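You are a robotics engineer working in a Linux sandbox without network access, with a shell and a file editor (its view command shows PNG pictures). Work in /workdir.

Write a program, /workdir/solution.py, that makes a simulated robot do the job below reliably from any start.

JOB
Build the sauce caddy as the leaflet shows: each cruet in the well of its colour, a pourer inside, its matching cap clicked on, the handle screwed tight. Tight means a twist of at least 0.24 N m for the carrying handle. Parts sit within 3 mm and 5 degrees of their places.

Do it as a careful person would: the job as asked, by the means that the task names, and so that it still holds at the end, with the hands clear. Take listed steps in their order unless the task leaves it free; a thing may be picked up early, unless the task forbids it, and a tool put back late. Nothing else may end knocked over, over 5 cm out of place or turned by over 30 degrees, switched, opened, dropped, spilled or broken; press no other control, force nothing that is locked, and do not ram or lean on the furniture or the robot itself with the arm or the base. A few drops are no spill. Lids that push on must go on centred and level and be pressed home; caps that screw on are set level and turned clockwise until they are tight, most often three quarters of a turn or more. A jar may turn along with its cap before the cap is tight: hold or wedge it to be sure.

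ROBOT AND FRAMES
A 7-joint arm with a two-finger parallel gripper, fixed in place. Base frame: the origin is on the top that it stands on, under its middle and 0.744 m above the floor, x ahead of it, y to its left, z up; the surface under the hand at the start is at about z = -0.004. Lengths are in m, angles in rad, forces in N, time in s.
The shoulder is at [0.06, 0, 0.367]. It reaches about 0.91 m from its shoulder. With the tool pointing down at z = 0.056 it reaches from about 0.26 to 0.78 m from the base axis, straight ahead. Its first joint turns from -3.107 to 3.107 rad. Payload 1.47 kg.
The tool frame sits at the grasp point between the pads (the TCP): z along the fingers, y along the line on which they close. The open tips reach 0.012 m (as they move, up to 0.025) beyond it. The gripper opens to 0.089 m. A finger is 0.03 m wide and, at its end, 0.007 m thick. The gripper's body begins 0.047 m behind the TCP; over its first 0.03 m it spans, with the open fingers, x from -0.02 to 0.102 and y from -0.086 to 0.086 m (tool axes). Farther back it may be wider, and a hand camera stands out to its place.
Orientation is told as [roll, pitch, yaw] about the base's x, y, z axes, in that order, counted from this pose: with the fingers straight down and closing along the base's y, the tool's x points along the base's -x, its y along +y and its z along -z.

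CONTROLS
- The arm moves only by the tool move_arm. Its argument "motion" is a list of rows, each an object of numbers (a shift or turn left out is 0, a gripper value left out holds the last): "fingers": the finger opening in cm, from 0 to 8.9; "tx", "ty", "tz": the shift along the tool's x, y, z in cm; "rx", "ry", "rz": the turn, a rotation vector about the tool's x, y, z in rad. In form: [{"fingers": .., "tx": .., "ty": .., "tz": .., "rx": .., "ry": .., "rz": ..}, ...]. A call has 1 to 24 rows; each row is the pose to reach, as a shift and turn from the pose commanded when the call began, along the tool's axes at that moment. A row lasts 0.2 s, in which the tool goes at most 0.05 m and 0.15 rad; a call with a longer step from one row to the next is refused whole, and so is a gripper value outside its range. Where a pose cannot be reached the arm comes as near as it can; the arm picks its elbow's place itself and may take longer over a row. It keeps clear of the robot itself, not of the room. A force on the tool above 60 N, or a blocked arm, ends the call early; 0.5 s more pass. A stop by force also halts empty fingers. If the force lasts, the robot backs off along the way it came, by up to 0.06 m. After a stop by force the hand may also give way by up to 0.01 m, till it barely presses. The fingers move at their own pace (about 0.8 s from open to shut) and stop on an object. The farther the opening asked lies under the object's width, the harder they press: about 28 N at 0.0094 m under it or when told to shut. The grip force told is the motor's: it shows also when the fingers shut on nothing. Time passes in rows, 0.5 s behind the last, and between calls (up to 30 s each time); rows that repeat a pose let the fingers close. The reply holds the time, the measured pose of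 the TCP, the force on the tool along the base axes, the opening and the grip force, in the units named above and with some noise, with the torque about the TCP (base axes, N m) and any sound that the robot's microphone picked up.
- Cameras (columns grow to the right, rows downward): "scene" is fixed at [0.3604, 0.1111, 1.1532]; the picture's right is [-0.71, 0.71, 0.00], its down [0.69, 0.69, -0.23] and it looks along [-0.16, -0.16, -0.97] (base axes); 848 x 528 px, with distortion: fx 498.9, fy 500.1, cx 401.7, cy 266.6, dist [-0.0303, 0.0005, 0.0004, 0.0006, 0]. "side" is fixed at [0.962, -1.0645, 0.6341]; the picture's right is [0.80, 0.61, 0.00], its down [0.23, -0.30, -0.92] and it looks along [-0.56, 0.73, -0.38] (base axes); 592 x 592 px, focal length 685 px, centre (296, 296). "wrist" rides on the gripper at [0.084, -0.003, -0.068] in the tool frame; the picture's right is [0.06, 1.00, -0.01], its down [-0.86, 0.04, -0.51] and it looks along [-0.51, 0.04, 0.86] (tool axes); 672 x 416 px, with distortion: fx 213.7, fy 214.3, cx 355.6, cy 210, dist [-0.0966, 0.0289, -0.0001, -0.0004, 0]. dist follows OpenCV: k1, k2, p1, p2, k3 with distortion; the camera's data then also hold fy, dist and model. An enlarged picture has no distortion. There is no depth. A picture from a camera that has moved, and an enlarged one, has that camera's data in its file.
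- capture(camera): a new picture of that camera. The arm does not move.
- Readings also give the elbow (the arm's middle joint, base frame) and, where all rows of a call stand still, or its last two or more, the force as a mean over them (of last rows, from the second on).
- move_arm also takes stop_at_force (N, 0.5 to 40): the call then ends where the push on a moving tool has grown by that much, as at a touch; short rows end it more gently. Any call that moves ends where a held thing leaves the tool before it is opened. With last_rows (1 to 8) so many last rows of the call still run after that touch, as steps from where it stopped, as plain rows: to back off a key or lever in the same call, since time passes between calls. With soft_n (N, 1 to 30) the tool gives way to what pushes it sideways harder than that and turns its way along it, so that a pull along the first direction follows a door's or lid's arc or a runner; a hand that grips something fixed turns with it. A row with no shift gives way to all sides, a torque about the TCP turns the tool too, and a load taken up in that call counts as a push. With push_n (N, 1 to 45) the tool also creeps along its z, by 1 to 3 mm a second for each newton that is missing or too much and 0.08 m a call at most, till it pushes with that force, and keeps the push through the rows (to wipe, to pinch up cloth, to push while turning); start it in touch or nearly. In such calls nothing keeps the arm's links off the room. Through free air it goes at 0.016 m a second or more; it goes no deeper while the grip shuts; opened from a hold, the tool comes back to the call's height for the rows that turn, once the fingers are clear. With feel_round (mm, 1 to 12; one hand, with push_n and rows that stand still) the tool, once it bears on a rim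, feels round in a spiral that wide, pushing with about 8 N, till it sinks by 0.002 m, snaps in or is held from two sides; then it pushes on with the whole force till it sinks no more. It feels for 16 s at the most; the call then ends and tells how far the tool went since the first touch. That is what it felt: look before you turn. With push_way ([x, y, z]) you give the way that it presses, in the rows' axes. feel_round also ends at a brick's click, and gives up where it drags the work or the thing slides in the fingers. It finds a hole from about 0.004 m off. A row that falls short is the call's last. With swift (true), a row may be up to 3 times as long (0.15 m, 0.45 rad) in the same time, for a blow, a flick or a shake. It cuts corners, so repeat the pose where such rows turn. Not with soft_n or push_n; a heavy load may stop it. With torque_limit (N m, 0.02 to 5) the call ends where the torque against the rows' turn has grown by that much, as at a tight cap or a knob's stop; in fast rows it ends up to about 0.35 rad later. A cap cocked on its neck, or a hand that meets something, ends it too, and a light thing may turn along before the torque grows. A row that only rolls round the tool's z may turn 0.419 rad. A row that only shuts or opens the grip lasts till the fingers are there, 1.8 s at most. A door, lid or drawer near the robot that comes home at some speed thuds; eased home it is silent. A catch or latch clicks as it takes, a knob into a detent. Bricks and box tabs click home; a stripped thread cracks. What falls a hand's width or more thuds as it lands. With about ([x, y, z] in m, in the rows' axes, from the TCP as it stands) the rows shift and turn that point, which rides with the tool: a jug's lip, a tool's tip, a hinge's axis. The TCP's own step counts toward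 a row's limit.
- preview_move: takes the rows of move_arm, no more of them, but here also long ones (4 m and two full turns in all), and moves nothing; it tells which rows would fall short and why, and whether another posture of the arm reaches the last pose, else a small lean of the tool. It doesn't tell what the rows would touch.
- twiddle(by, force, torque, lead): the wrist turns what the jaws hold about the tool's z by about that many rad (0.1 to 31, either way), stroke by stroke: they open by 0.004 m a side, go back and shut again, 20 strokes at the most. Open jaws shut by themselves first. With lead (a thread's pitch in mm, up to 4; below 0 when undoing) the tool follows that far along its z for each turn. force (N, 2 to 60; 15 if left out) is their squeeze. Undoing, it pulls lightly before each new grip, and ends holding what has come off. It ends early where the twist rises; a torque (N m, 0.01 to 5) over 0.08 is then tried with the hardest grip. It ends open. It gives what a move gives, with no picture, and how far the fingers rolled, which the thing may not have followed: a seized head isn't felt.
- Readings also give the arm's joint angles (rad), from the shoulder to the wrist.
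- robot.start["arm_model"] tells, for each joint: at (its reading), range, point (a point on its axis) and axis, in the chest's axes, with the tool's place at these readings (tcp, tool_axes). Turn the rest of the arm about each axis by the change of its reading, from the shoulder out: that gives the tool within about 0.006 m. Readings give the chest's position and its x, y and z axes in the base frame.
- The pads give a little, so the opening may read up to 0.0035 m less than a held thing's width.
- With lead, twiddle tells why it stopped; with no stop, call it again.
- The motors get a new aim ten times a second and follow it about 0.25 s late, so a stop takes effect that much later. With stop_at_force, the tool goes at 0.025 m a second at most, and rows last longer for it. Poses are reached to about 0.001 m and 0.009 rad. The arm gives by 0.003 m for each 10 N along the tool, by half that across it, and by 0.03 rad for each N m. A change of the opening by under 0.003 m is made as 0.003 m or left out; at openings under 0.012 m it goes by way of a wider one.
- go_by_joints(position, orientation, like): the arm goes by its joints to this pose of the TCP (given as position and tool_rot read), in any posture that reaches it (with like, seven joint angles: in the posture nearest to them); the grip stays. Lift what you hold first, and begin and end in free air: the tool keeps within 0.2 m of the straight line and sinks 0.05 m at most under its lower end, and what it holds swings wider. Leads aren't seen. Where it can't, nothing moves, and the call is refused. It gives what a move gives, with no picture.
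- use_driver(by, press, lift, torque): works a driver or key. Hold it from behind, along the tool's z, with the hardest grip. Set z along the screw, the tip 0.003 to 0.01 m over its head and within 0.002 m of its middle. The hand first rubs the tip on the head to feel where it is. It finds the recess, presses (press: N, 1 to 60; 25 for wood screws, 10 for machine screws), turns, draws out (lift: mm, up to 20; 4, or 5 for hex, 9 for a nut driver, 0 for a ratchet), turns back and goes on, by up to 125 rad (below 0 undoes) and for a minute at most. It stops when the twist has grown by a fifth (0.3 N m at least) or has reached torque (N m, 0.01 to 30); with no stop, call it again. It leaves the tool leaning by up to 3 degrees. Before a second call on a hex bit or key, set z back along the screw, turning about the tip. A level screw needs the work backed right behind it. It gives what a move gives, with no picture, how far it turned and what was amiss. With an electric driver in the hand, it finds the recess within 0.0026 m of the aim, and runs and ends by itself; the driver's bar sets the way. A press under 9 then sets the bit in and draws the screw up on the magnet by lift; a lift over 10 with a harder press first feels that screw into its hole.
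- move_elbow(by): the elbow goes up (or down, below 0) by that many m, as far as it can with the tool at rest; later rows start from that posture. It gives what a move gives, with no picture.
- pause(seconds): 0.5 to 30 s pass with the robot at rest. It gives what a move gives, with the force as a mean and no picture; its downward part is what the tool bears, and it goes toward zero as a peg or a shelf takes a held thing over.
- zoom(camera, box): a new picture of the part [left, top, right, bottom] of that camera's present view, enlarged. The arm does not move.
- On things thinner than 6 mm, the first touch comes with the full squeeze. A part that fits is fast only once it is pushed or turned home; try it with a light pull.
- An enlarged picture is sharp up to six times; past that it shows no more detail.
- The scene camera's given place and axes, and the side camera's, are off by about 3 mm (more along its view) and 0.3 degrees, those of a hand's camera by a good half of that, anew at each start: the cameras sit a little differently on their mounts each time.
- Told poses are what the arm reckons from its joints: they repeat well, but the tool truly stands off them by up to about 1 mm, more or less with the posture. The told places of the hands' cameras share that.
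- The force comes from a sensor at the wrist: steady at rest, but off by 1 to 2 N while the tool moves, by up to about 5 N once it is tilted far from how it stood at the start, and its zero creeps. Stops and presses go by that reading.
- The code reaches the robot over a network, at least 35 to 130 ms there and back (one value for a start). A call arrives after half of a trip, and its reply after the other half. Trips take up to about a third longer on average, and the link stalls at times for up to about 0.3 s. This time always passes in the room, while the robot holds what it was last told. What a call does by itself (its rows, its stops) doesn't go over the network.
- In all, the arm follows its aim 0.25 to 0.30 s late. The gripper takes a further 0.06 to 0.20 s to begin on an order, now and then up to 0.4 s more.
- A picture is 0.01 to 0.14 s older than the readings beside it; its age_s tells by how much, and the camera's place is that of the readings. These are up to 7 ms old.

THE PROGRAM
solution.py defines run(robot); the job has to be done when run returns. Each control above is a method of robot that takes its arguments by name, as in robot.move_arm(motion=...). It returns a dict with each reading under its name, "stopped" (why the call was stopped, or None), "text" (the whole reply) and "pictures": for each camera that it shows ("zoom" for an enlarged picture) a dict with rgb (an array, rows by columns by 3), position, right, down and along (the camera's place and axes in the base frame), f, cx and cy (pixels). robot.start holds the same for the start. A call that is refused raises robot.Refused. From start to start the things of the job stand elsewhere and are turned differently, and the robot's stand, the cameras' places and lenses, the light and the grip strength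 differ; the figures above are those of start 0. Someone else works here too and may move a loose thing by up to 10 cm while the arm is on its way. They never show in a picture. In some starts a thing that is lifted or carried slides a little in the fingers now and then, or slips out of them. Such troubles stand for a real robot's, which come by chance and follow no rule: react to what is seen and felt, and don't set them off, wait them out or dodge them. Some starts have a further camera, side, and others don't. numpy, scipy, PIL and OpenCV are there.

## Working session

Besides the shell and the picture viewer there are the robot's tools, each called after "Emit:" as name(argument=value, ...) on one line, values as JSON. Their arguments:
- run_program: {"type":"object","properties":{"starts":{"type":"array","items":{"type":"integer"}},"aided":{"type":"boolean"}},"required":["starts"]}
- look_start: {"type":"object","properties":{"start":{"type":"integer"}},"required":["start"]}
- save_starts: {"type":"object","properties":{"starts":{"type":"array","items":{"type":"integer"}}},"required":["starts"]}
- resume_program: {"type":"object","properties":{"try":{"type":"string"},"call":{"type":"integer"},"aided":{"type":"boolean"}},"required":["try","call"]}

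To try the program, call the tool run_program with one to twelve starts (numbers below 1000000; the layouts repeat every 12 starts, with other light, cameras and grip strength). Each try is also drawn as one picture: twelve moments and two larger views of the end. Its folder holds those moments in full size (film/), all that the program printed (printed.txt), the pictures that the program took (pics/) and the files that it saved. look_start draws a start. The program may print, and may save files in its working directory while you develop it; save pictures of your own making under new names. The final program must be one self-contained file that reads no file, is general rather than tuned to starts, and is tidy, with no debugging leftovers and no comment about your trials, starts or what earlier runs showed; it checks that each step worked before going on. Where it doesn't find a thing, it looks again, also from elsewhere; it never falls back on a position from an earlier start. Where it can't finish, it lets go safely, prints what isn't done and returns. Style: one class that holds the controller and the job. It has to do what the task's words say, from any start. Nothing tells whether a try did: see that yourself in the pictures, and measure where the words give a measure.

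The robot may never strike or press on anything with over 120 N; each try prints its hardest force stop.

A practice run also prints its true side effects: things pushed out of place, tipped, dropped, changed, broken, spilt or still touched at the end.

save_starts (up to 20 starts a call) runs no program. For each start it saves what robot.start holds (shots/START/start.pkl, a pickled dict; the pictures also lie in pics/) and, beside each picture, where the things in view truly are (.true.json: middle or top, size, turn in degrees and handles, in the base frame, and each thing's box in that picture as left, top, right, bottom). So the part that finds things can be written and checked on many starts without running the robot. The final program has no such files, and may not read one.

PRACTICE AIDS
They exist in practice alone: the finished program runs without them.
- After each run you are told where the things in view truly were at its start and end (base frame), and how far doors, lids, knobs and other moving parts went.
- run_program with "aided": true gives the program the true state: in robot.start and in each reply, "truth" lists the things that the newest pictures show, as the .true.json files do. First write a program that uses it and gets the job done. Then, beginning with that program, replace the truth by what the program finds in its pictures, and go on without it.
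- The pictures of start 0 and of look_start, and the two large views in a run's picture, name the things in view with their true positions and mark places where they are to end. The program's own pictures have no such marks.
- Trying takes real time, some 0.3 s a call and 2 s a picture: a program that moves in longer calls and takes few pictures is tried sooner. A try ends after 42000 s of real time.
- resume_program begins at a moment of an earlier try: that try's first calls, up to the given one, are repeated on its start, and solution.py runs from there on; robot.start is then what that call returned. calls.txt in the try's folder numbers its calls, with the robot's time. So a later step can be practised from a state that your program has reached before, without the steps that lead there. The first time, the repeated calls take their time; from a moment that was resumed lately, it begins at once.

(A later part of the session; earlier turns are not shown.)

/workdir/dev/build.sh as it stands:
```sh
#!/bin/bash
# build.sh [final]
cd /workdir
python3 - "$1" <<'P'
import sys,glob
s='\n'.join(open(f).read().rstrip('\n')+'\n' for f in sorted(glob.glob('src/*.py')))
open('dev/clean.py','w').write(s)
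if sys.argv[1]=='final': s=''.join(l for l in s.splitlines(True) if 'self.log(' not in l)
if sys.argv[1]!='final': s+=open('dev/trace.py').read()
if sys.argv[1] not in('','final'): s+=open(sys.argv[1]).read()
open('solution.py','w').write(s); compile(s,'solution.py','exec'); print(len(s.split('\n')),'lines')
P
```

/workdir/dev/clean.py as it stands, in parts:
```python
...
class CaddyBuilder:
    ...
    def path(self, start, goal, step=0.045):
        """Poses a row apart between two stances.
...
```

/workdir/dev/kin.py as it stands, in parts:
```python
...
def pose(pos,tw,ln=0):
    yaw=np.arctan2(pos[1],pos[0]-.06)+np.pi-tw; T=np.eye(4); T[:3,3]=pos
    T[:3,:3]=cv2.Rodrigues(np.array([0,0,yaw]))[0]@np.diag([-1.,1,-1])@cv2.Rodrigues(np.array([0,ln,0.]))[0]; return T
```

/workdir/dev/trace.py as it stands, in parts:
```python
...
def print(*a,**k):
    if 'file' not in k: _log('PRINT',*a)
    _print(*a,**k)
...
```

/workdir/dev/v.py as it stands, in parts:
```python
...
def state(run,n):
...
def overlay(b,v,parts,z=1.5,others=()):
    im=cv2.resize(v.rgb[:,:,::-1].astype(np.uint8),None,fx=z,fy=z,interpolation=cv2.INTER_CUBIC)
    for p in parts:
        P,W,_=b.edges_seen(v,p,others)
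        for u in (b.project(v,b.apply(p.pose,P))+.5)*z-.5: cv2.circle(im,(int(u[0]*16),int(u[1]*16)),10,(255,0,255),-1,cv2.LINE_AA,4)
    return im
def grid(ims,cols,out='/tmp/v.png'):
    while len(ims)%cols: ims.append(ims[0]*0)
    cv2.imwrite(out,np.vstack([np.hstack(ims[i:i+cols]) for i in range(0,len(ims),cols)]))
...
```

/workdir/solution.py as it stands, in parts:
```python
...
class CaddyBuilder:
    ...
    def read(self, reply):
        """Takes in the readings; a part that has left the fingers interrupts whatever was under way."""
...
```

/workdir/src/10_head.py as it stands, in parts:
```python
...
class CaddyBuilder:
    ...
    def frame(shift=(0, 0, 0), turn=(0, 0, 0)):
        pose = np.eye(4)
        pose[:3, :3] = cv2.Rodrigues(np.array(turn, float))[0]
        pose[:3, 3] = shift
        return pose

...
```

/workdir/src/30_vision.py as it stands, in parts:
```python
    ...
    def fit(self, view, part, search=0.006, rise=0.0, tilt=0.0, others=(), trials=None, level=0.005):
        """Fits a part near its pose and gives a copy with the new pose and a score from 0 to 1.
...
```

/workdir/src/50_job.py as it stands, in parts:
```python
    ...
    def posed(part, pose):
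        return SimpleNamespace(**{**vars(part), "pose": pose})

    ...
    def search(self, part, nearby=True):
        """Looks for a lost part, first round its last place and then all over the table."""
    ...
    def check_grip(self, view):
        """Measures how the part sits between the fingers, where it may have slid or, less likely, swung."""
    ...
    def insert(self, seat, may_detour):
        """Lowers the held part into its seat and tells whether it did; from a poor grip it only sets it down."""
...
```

```bash
cd /workdir && cat dev/lg.sh; cat dev/st.sh; grep -n "confirm" runs/030_start31407/log.txt | awk '{print}' | grep base | head -60
```

```text
#!/bin/bash
# lg.sh RUN from to
awk -v a=$2 -v b=$3 '{n=substr($2,2)+0; if(n>=a&&n<=b)print}' runs/${1/_/_start}/log.txt | sed 's/^ *[0-9.]* //; s/  */ /g; s/, / /g; s/ q [-0-9. ]*;/;/' | cut -c1-${4:-200}
#!/bin/bash
# st.sh RUN : statistics of a batch
python3 - "$@" <<'P'
import sys,re,glob,numpy as np
S={}
for r in sys.argv[1:]:
  for f in sorted(glob.glob(f'/workdir/runs/{r}*/log.txt')):
    n=f.split('/')[3].replace('start',''); t=open(f).read()
    def add(k,v,c): S.setdefault(k,[]).append((float(v),n+c))
    for c,k,s,z,a in re.findall(r'(#\d+) +SEATED (\w+) (\S+) \[\S+ \S+ (\S+)\] (\S+)',t): add(('seat score',k),s,c); add(('seat dz',k),z,c); add(('seat tilt',k),a,c)
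    for c,w,k,z in re.findall(r'(#\d+) +(SHORT|FELT) (\w+) \[\S+ \S+ (\S+)\]',t): add((w,k),z,c)
    for c,k,s in re.findall(r'confirm view(\d+) (\w+) (\S+)',t):
        if float(s)>.22: add(('confirm',k),s,':'+c)
    H={}
    for c,k,s in re.findall(r'fit view(\d+) (\w+) held (\S+)',t): H[c,k]=max(H.get((c,k),0),float(s))
    for (c,k),s in H.items(): add(('held',k),s,':'+c)
    for c,s in re.findall(r'(#\d+) +POSE P.* (\S+)\n',t): add(('cost',''),s,c)
    for c,F in re.findall(r'(#\d+) .*, ([-\d.]+)\] Mz.*heard: snap',t): add(('snapF',''),F,c)
    for c,q in re.findall(r'(#\d+) .* q ([-\d. ]+) ;',t):
        q=list(map(float,q.split()))
        if 3<=int(n.split('_')[1])%12<=8: add(('elbow y (wall)',''),.3*np.sin(q[1])*np.sin(q[0]),c)
for k in sorted(S):
    v=sorted(S[k]); print(*k,len(v),'med %.2f'%v[len(v)//2][0],*(['min %.2f %s'%v[0]] if k[0] not in('seat tilt','cost','elbow y (wall)') else []),*(['max %.2f %s'%v[-1]] if k[0] not in('confirm','held','seat score') else []))
P
196: 244.2 #127   confirm view41 base 0.80 shown 0.95 d [0.3, -0.1, -0.0] yaw -0.001
205: 255.8 #134  confirm view43 base 0.80 shown 0.97 d [-0.2, 0.5, -0.2] yaw 0.000
229: 277.1 #152   confirm view48 base 0.74 shown 0.97 d [0.4, 0.2, 0.1] yaw 0.002
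238: 287.2 #159  confirm view50 base 0.73 shown 0.89 d [0.7, -0.1, 0.2] yaw -0.000
261: 313.8 #176   confirm view55 base 0.72 shown 0.84 d [-1.8, 0.1, 0.4] yaw -0.001
270: 323.9 #183  confirm view57 base 0.68 shown 0.83 d [0.7, -0.4, 0.2] yaw 0.001
297: 351.1 #204   confirm view62 base 0.67 shown 0.96 d [-1.0, -1.0, -0.4] yaw -0.005
306: 361.2 #211  confirm view64 base 0.67 shown 0.86 d [0.3, -0.7, 0.3] yaw -0.002
337: 402.6 #236   confirm view69 base 0.61 shown 0.90 d [-0.0, 1.7, 0.4] yaw 0.003
346: 412.5 #243  confirm view71 base 0.60 shown 0.88 d [-0.1, -0.1, 0.0] yaw 0.000
374: 441.5 #265   confirm view76 base 0.60 shown 0.88 d [1.1, 1.6, -0.7] yaw 0.001
383: 451.4 #272  confirm view78 base 0.54 shown 0.83 d [-0.0, -0.3, -0.2] yaw 0.000
407: 473.8 #290   confirm view83 base 0.49 shown 0.68 d [-0.9, -1.4, -0.1] yaw -0.002
416: 483.9 #297  confirm view85 base 0.25 shown 0.72 d [-0.3, 0.4, -0.1] yaw 0.092
527: 586.7 #356   confirm view98 base 0.36 shown 0.27 d [-5.7, 3.7, -0.4] yaw 0.093
542: 603.1 #366  confirm view100 base 0.63 shown 0.56 d [0.9, 1.6, -0.8] yaw 0.007
549: 606.2 #369   confirm view102 base 0.56 shown 1.00 d [1.6, 0.1, 1.1] yaw -0.004
558: 626.9 #378   confirm view103 base 0.56 shown 1.00 d [-0.0, -0.2, 0.1] yaw -0.000
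568: 648.8 #388   confirm view104 base 0.56 shown 1.00 d [0.3, 0.1, -0.3] yaw 0.006
578: 670.3 #398   confirm view105 base 0.57 shown 1.00 d [-0.1, 1.4, 0.3] yaw -0.004
588: 691.4 #408   confirm view106 base 0.58 shown 1.00 d [0.1, -0.0, 0.0] yaw 0.001
598: 712.9 #418   confirm view107 base 0.58 shown 1.00 d [-0.6, 0.1, -0.3] yaw -0.001
608: 734.3 #428   confirm view108 base 0.58 shown 1.00 d [-0.0, 0.2, -0.1] yaw -0.001
630: 759.5 #448   confirm view109 base 0.60 shown 1.00 d [-0.5, -0.4, 0.0] yaw -0.007
655: 782.8 #467   confirm view114 base 0.62 shown 0.67 d [0.8, -0.2, 0.4] yaw -0.002
665: 790.0 #474  confirm view116 base 0.61 shown 0.85 d [-0.0, 0.4, -0.1] yaw 0.002
687: 808.8 #490   confirm view121 base 0.58 shown 0.69 d [-0.2, -0.8, -0.1] yaw -0.002
697: 816.1 #497  confirm view123 base 0.57 shown 0.86 d [-0.5, 0.0, -0.5] yaw -0.000
724: 840.3 #518   confirm view128 base 0.55 shown 0.60 d [-0.1, -0.4, -0.6] yaw 0.001
734: 847.5 #525  confirm view130 base 0.56 shown 0.75 d [0.1, 0.1, 0.2] yaw 0.001
762: 878.8 #547   confirm view135 base 0.58 shown 0.67 d [-0.7, 1.1, 0.9] yaw -0.000
772: 886.0 #554  confirm view137 base 0.59 shown 0.81 d [0.2, -0.0, -0.5] yaw 0.001
801: 915.6 #577   confirm view142 base 0.52 shown 0.71 d [0.3, 0.3, 0.7] yaw -0.000
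811: 922.9 #584  confirm view144 base 0.55 shown 0.82 d [0.4, -0.1, -0.4] yaw -0.001
832: 939.3 #599   confirm view149 base 0.53 shown 0.69 d [0.6, -0.7, 0.0] yaw 0.001
846: 950.7 #610  confirm view151 base 0.56 shown 0.71 d [-0.2, 0.7, -0.0] yaw -0.000
876: 980.6 #634   confirm view156 base 0.53 shown 0.76 d [0.8, -0.6, -0.7] yaw -0.002
890: 992.0 #645  confirm view158 base 0.54 shown 0.81 d [-0.9, 0.3, 0.3] yaw 0.000
914:1017.7 #663   confirm view163 base 0.50 shown 0.57 d [-0.4, -1.2, 0.1] yaw -0.002
928:1029.7 #674  confirm view165 base 0.57 shown 0.69 d [-0.3, 0.1, -0.4] yaw 0.002
952:1053.2 #692   confirm view170 base 0.51 shown 0.95 d [-0.8, 1.0, 0.6] yaw 0.001
965:1063.7 #702  confirm view172 base 0.52 shown 0.88 d [0.3, -1.0, 0.5] yaw -0.001
994:1091.1 #725   confirm view177 base 0.50 shown 0.97 d [0.3, 2.1, -0.6] yaw 0.001
1004:1099.7 #732  confirm view179 base 0.53 shown 0.88 d [0.2, -0.1, -0.5] yaw -0.000
```

```bash
cd /workdir && cat runs/0{24,25,26,27,29,30}_*/log.txt | grep "confirm" | grep " base " | python3 -c "
import sys,re,numpy as np
R=[]
for l in sys.stdin:
    m=re.search(r'base ([\d.]+) shown ([\d.]+) d \[(.*?)\] yaw (\S+)',l)
    if m:
        d=np.array(eval('['+m[3]+']')); R.append((float(m[1]),float(m[2]),np.linalg.norm(d[:2]),abs(float(m[4]))))
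R=np.array(R); print(len(R))
for lo,hi in ((0,.28),(.28,.35),(.35,.4),(.4,.45),(.45,.5),(.5,.6),(.6,1)):
    k=(R[:,0]>=lo)&(R[:,0]<hi)
    if k.any(): print(lo,hi,k.sum(),'shown',np.percentile(R[k,1],[0,50,100]),'d',np.percentile(R[k,2],[50,90,100]).round(1),'n>2',(R[k,2]>2).sum())
print(R[(R[:,2]>2)&(R[:,0]>=.28)].round(2))
"
```

```text
2555
0 0.28 92 shown [0.14 0.8  1.  ] d [1.3 6.2 8.4] n>2 30
0.28 0.35 20 shown [0.12  0.645 1.   ] d [1.9 7.6 8.6] n>2 10
0.35 0.4 2 shown [0.23 0.25 0.27] d [5.8 6.6 6.8] n>2 2
0.45 0.5 70 shown [0.13 0.73 1.  ] d [0.4 1.3 3.5] n>2 3
0.5 0.6 1288 shown [0.1  0.82 1.  ] d [0.3 1.  3.2] n>2 15
0.6 1 1083 shown [0.11 0.83 1.  ] d [0.3 0.9 2.6] n>2 7
[[0.49 0.13 3.45 0.01]
 [0.59 0.52 3.16 0.01]
 [0.55 0.38 2.11 0.  ]
 [0.52 0.5  2.08 0.  ]
 [0.54 0.14 2.02 0.01]
 [0.56 0.51 2.47 0.  ]
 [0.61 0.11 2.35 0.01]
 [0.6  0.51 2.15 0.01]
 [0.33 0.13 5.1  0.09]
 [0.28 0.12 2.33 0.09]
 [0.29 0.16 2.51 0.1 ]
 [0.3  0.24 6.51 0.1 ]
 [0.37 0.23 4.83 0.08]
 [0.73 0.68 2.15 0.  ]
 [0.61 1.   2.06 0.  ]
 [0.56 0.9  2.73 0.  ]
 [0.32 0.36 4.3  0.09]
 [0.51 0.73 2.05 0.01]
 [0.28 0.68 3.76 0.09]
 [0.53 0.75 2.06 0.  ]
 [0.49 0.69 2.79 0.  ]
 [0.5  0.64 2.42 0.  ]
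 [0.48 0.92 2.47 0.  ]
 [0.54 0.26 2.06 0.01]
 [0.28 0.25 8.6  0.14]
 [0.61 0.92 2.1  0.  ]
 [0.61 0.17 2.62 0.01]
 [0.59 0.99 2.33 0.01]
 [0.28 0.76 4.16 0.09]
 [0.28 0.24 7.46 0.14]
 [0.31 0.24 8.65 0.14]
 [0.58 0.5  2.06 0.  ]
 [0.79 0.59 2.14 0.  ]
 [0.36 0.27 6.8  0.09]
 [0.5  0.97 2.12 0.  ]
 [0.51 0.22 2.18 0.  ]
 [0.53 1.   3.04 0.05]]
```

```bash
cd /workdir && cat /tmp/t8.py 2>/dev/null; cat dev/t_grip.py; grep -n "GRIP\|SHORT\|FELT\|PRINT" runs/030_start31413/log.txt | head -20
```

```text
import sys,time; sys.path.insert(0,'dev')
from v import *
ims=[]
for run,n in (('029_7208',75),('024_161',83),('025_173',87),('025_174',166),('026_181',179),('026_182',147),('029_31401',26),('027_7211',115),('029_31402',50),('025_170',158),('029_7208',157),('029_7208',66),('029_7208',68)):
    b,v=state(run,n); part=b.held; b.log=lambda *a:print(run,n,*a,end=' '); t=time.time()
    b.check_grip(v); print('%.1fs'%(time.time()-t))
    if part.kind=='handle': ims.append(overlay(b,v,[part],2.5)[230:730,660:1030])
grid(ims,4)
import sys; sys.path.insert(0,'dev')
from v import *
import v as V
for run in sys.argv[1:]:
    Vs=views(run); grip=None; last=None
    for n,d in enumerate(Vs):
        h=[p for p in d['parts'] if p[3]]
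        if not h: grip=None; continue
        old=[f for f in d['fits'] if f[0]==h[0][0]]
        if not old: continue
        b,v=state(run,n); part=b.held
        first=grip is None
        if first: g0=b.grip.copy()
        else: b.grip=grip; part.pose=b.tool@grip
        sc=[]; f0=b.fit
        def ff(*a,**k):
            r=f0(*a,**k); sc.append(r.score); return r
        b.fit=ff
        b.check_grip(v); grip=b.grip
        og=np.linalg.inv(b.tool)@max(old,key=lambda f:f[3])[2]
        s=lambda g:'%5.1f %5.1f %5.1f r%5.2f'%(*((g-g0)[:3,3]*1e3),b.upright_lean(g)-b.upright_lean(g0))
        k=len(sc)//2
        print(run,n,'%-7s'%part.kind,'1st' if first else '2nd','%.2f %.2f'%(max(sc[:k]),max(sc[k:])),'new',s(grip),' old',s(og),flush=True)
    V._C.clear()
106: 139.3 #71   GRIP view24 sleeve 0.8883 [0.2809, -0.059, 0.0265] -0.0004
112: 145.7 #76   GRIP view26 sleeve 0.8061 [0.4918, 0.2915, 0.2058] -0.0007
116: 154.8 #79   SHORT sleeve [1.3373, -0.2747, 0.8571]
138: 175.8 #95   GRIP view31 cruet 0.6697 [0.4456, 0.6851, 0.6425] -0.0071
146: 187.8 #102   GRIP view33 cruet 0.6332 [0.5687, 0.5367, -0.235] -0.0098
150: 195.4 #105   SHORT cruet [0.1089, -0.073, 0.0231]
175: 217.2 #124   GRIP view38 cruet 0.6492 [-0.7887, -1.082, -0.2694] 0.0104
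188: 234.1 #136   GRIP view40 cruet 0.6594 [0.4593, -0.4143, -0.6339] -0.0081
192: 241.3 #139   SHORT cruet [0.0464, -0.3621, 5.3765]
194: 242.4 #140   SHORT cruet [-0.0536, -0.2621, 5.2765]
197: 259.7 #141   FELT cruet [-1.8536, -1.3621, 4.6765]
198: 259.7 #141  PRINT Trying again: the cruet did not go in.
208: 272.3 #149   GRIP view42 cruet 0.5713 [0.0533, -1.4809, -4.2265] 0.015
212: 279.9 #152   SHORT cruet [-0.2432, 0.3303, 0.1805]
235: 299.0 #169   GRIP view47 cruet 0.6431 [0.2221, 0.1859, -0.3475] -0.0082
245: 311.4 #178   GRIP view49 cruet 0.6285 [-0.0136, -0.1477, 0.4739] 0.0007
249: 319.1 #181   SHORT cruet [-0.1201, 0.5148, 0.1444]
275: 343.5 #201   GRIP view54 cruet 0.6805 [0.1509, -0.1476, 1.3254] -0.0083
282: 351.2 #207   GRIP view56 cruet 0.6359 [-0.2313, 0.1495, -0.4032] -0.0096
286: 358.9 #210   SHORT cruet [0.5234, -0.171, 0.3558]
```

```bash
cd /workdir && cat > /tmp/t9.py <<'P'
import sys,time; sys.path.insert(0,'dev')
from v import *
ims=[]
for run,n in (('030_31413',38),('030_31413',40),('030_31413',42)):
    b,v=state(run,n); part=b.held; b.log=lambda *a:None
    old=part.pose.copy()
    print(n,' '.join('%d:%.2f'%(by*1e3,b.fit(v,b.posed(part,b.frame(by*old[:3,2])@old),0.002,0.0003,0.03,trials=(b.frame(by*old[:3,2])@old)[None],level=0.0005).score) for by in np.arange(-0.008,0.0031,0.001)))
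    b.check_grip(v)
    ims.append(overlay(b,v,[part],1.5))
grid(ims,2)
P
python3 /tmp/t9.py; dev/lg.sh 030_31413 120 141
```

```text
38 -8:0.24 -7:0.23 -6:0.22 -5:0.23 -4:0.29 -3:0.40 -2:0.46 -1:0.64 0:0.64 1:0.54 2:0.51 2:0.52
40 -8:0.28 -7:0.27 -6:0.24 -5:0.29 -4:0.37 -3:0.39 -2:0.47 -1:0.65 0:0.66 1:0.49 2:0.51 2:0.49
42 -8:0.25 -7:0.32 -6:0.42 -5:0.55 -4:0.56 -3:0.43 -2:0.41 -1:0.37 0:0.36 1:0.30 2:0.23 2:0.23
#120 . m7 {'stop_at_force': 6} P[0.216 -0.171 0.051 -1.796 0.002] g62.0 F [-0.4 0.1 -0.1] Mz -0.01; 
#121 . m1 P[0.216 -0.171 0.051 -1.796 0.002] g43.7 F [0.5 0.0 0.6] Mz -0.01; 
#122 . m3 P[0.215 -0.17 0.072 -1.796 0.002] g43.7 F [-0.2 -0.3 -0.5] Mz 0.00; 
#123 . m3 P[0.215 -0.17 0.112 -1.796 0.0] g43.7 F [-0.1 0.4 -0.8] Mz -0.01; 
#124 GRIP view38 cruet 0.6492 [-0.7887 -1.082 -0.2694] 0.0104
#124 > insert P[-0.05 -0.036 0.019 0.318 3.142] True
#125 POSE P[0.315 0.062 0.07 2.249 0.012] cost 0.6861 0.6861
#126 . m2 P[0.215 -0.171 0.155 -1.798 0.0] g43.7 F [0.1 0.2 -1.1] Mz 0.00; 
#127 . m9 P[0.257 -0.134 0.162 -0.92 0.0] g43.7 F [-0.2 0.1 -1.2] Mz 0.00; 
#128 . m7 P[0.286 -0.093 0.165 -0.216 0.009] g43.7 F [-0.1 0.1 -1.3] Mz 0.00; 
#129 . m7 P[0.306 -0.046 0.169 0.486 -0.004] g43.7 F [0.2 0.1 -1.0] Mz -0.01; 
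#130 . go_by_joints P[0.306 -0.046 0.169 0.487 -0.004] g43.7 F [0.0 0.0 -1.1] Mz -0.01; 
#131 . m9 P[0.317 0.012 0.174 1.355 0.002] g43.7 F [-0.1 0.0 -1.3] Mz -0.01; 
#132 . go_by_joints P[0.316 0.011 0.174 1.353 0.002] g43.7 F [-0.1 0.3 -1.4] Mz 0.00; 
#133 . m10 P[0.315 0.062 0.179 2.253 0.014] g43.7 F [0.2 0.2 -1.2] Mz 0.00; 
#134 . go_by_joints P[0.315 0.062 0.179 2.252 0.012] g43.7 F [-0.5 -0.1 -0.9] Mz 0.01; 
#135 confirm view39 base 0.78 shown 0.64 d [0.2 0.1 -0.1] yaw 0.000
#136 GRIP view40 cruet 0.6594 [0.4593 -0.4143 -0.6339] -0.0081
#137 . m1 P[0.315 0.062 0.171 2.252 0.012] g43.7 F [-0.1 0.1 -0.8] Mz -0.01; 
#138 . m5 {'stop_at_force': 6} P[0.314 0.062 0.081 2.252 -0.006] g43.7 F [-0.4 0.1 -0.8] Mz -0.01; 
#139 . m7 {'stop_at_force': 5} P[0.315 0.061 0.076 2.249 0.002] g43.7 F [-0.3 0.3 1.0] Mz 0.00; STOP stopped in row 4: the force
#139 SHORT cruet [0.0464 -0.3621 5.3765]
#140 . m5 {'stop_at_force': 8} P[0.314 0.062 0.076 2.25 0.002] g43.7 F [-0.9 -0.1 1.6] Mz 0.01; STOP stopped in row 2: the force
#140 SHORT cruet [-0.0536 -0.2621 5.2765]
#140 > feel_in P[0.315 0.062 0.07 2.251 0.004] False
#141 . m3 {'push_n': 10 'feel_round': 4 'push_way': [-0.0019999986666669333 0.0019999946666709335 0.9999960000053333]} P[0.313 0.06 0.075 2.198 0.007] g43.7 F [2.0 1.5 5.5] Mz -0.02; the tool went sin
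#141 FELT cruet [-1.8536 -1.3621 4.6765]
#141 PRINT Trying again: the cruet did not go in.
#141 > back_off
```

View /tmp/v.png

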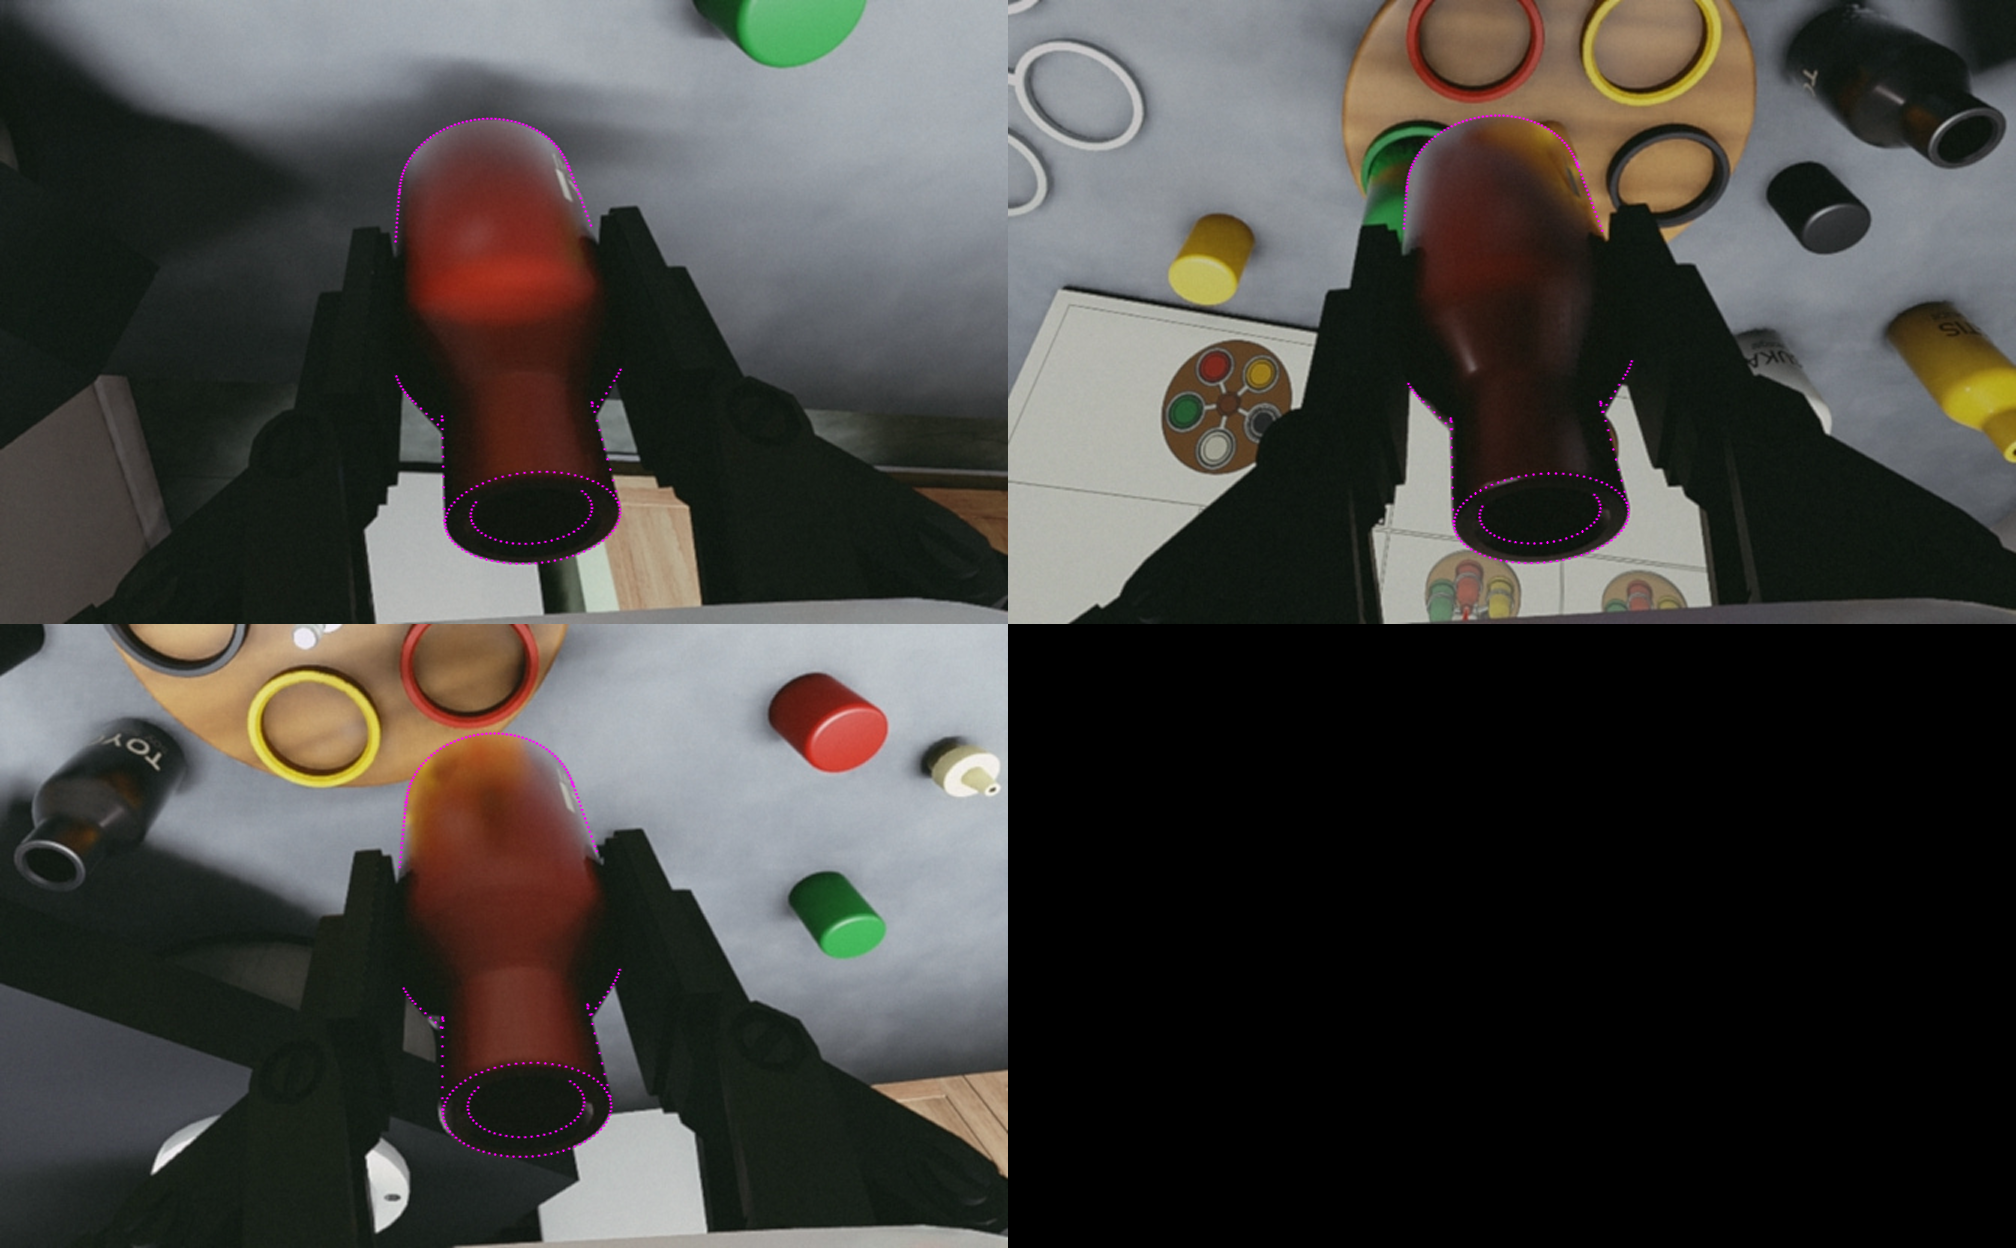

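```bash
cd /workdir && dev/build.sh final && awk 'length>120' solution.py; grep -n "self.log\|open(\|pickle\|truth" solution.py; python3 -m pyflakes solution.py 2>&1 | head; ls runs/030_start31413; python3 - <<'P'
import ast,re
s=open('/workdir/solution.py').read()
t=ast.parse(s)
names=[n.name for c in t.body if isinstance(c,ast.ClassDef) for n in c.body if isinstance(n,ast.FunctionDef)]
print('unused methods',[n for n in names if len(re.findall(r'\.'+n+r'\b',s))==0])
consts=re.findall(r'\b[A-Z][A-Z_]{1,}\b',s)
print('unused consts',[c for c in set(consts) if consts.count(c)<2])
attrs=set(re.findall(r'self\.(\w+)',s))
print('once attrs',[a for a in attrs if len(re.findall(r'self\.'+a+r'\b',s))<2 and a not in names])
P
df -h /workdir | tail -1
```

```text
1603 lines
python3.13: No module named pyflakes
calls.txt
film
film.png
log.txt
pics
printed.txt
solution.py
states.pkl
views.pkl
unused methods ['__init__']
unused consts ['INTER_LINEAR', 'BORDER_REPLICATE', 'BORDER_CONSTANT']
once attrs []
/dev/vda        252G   13G   69G  16% /
```

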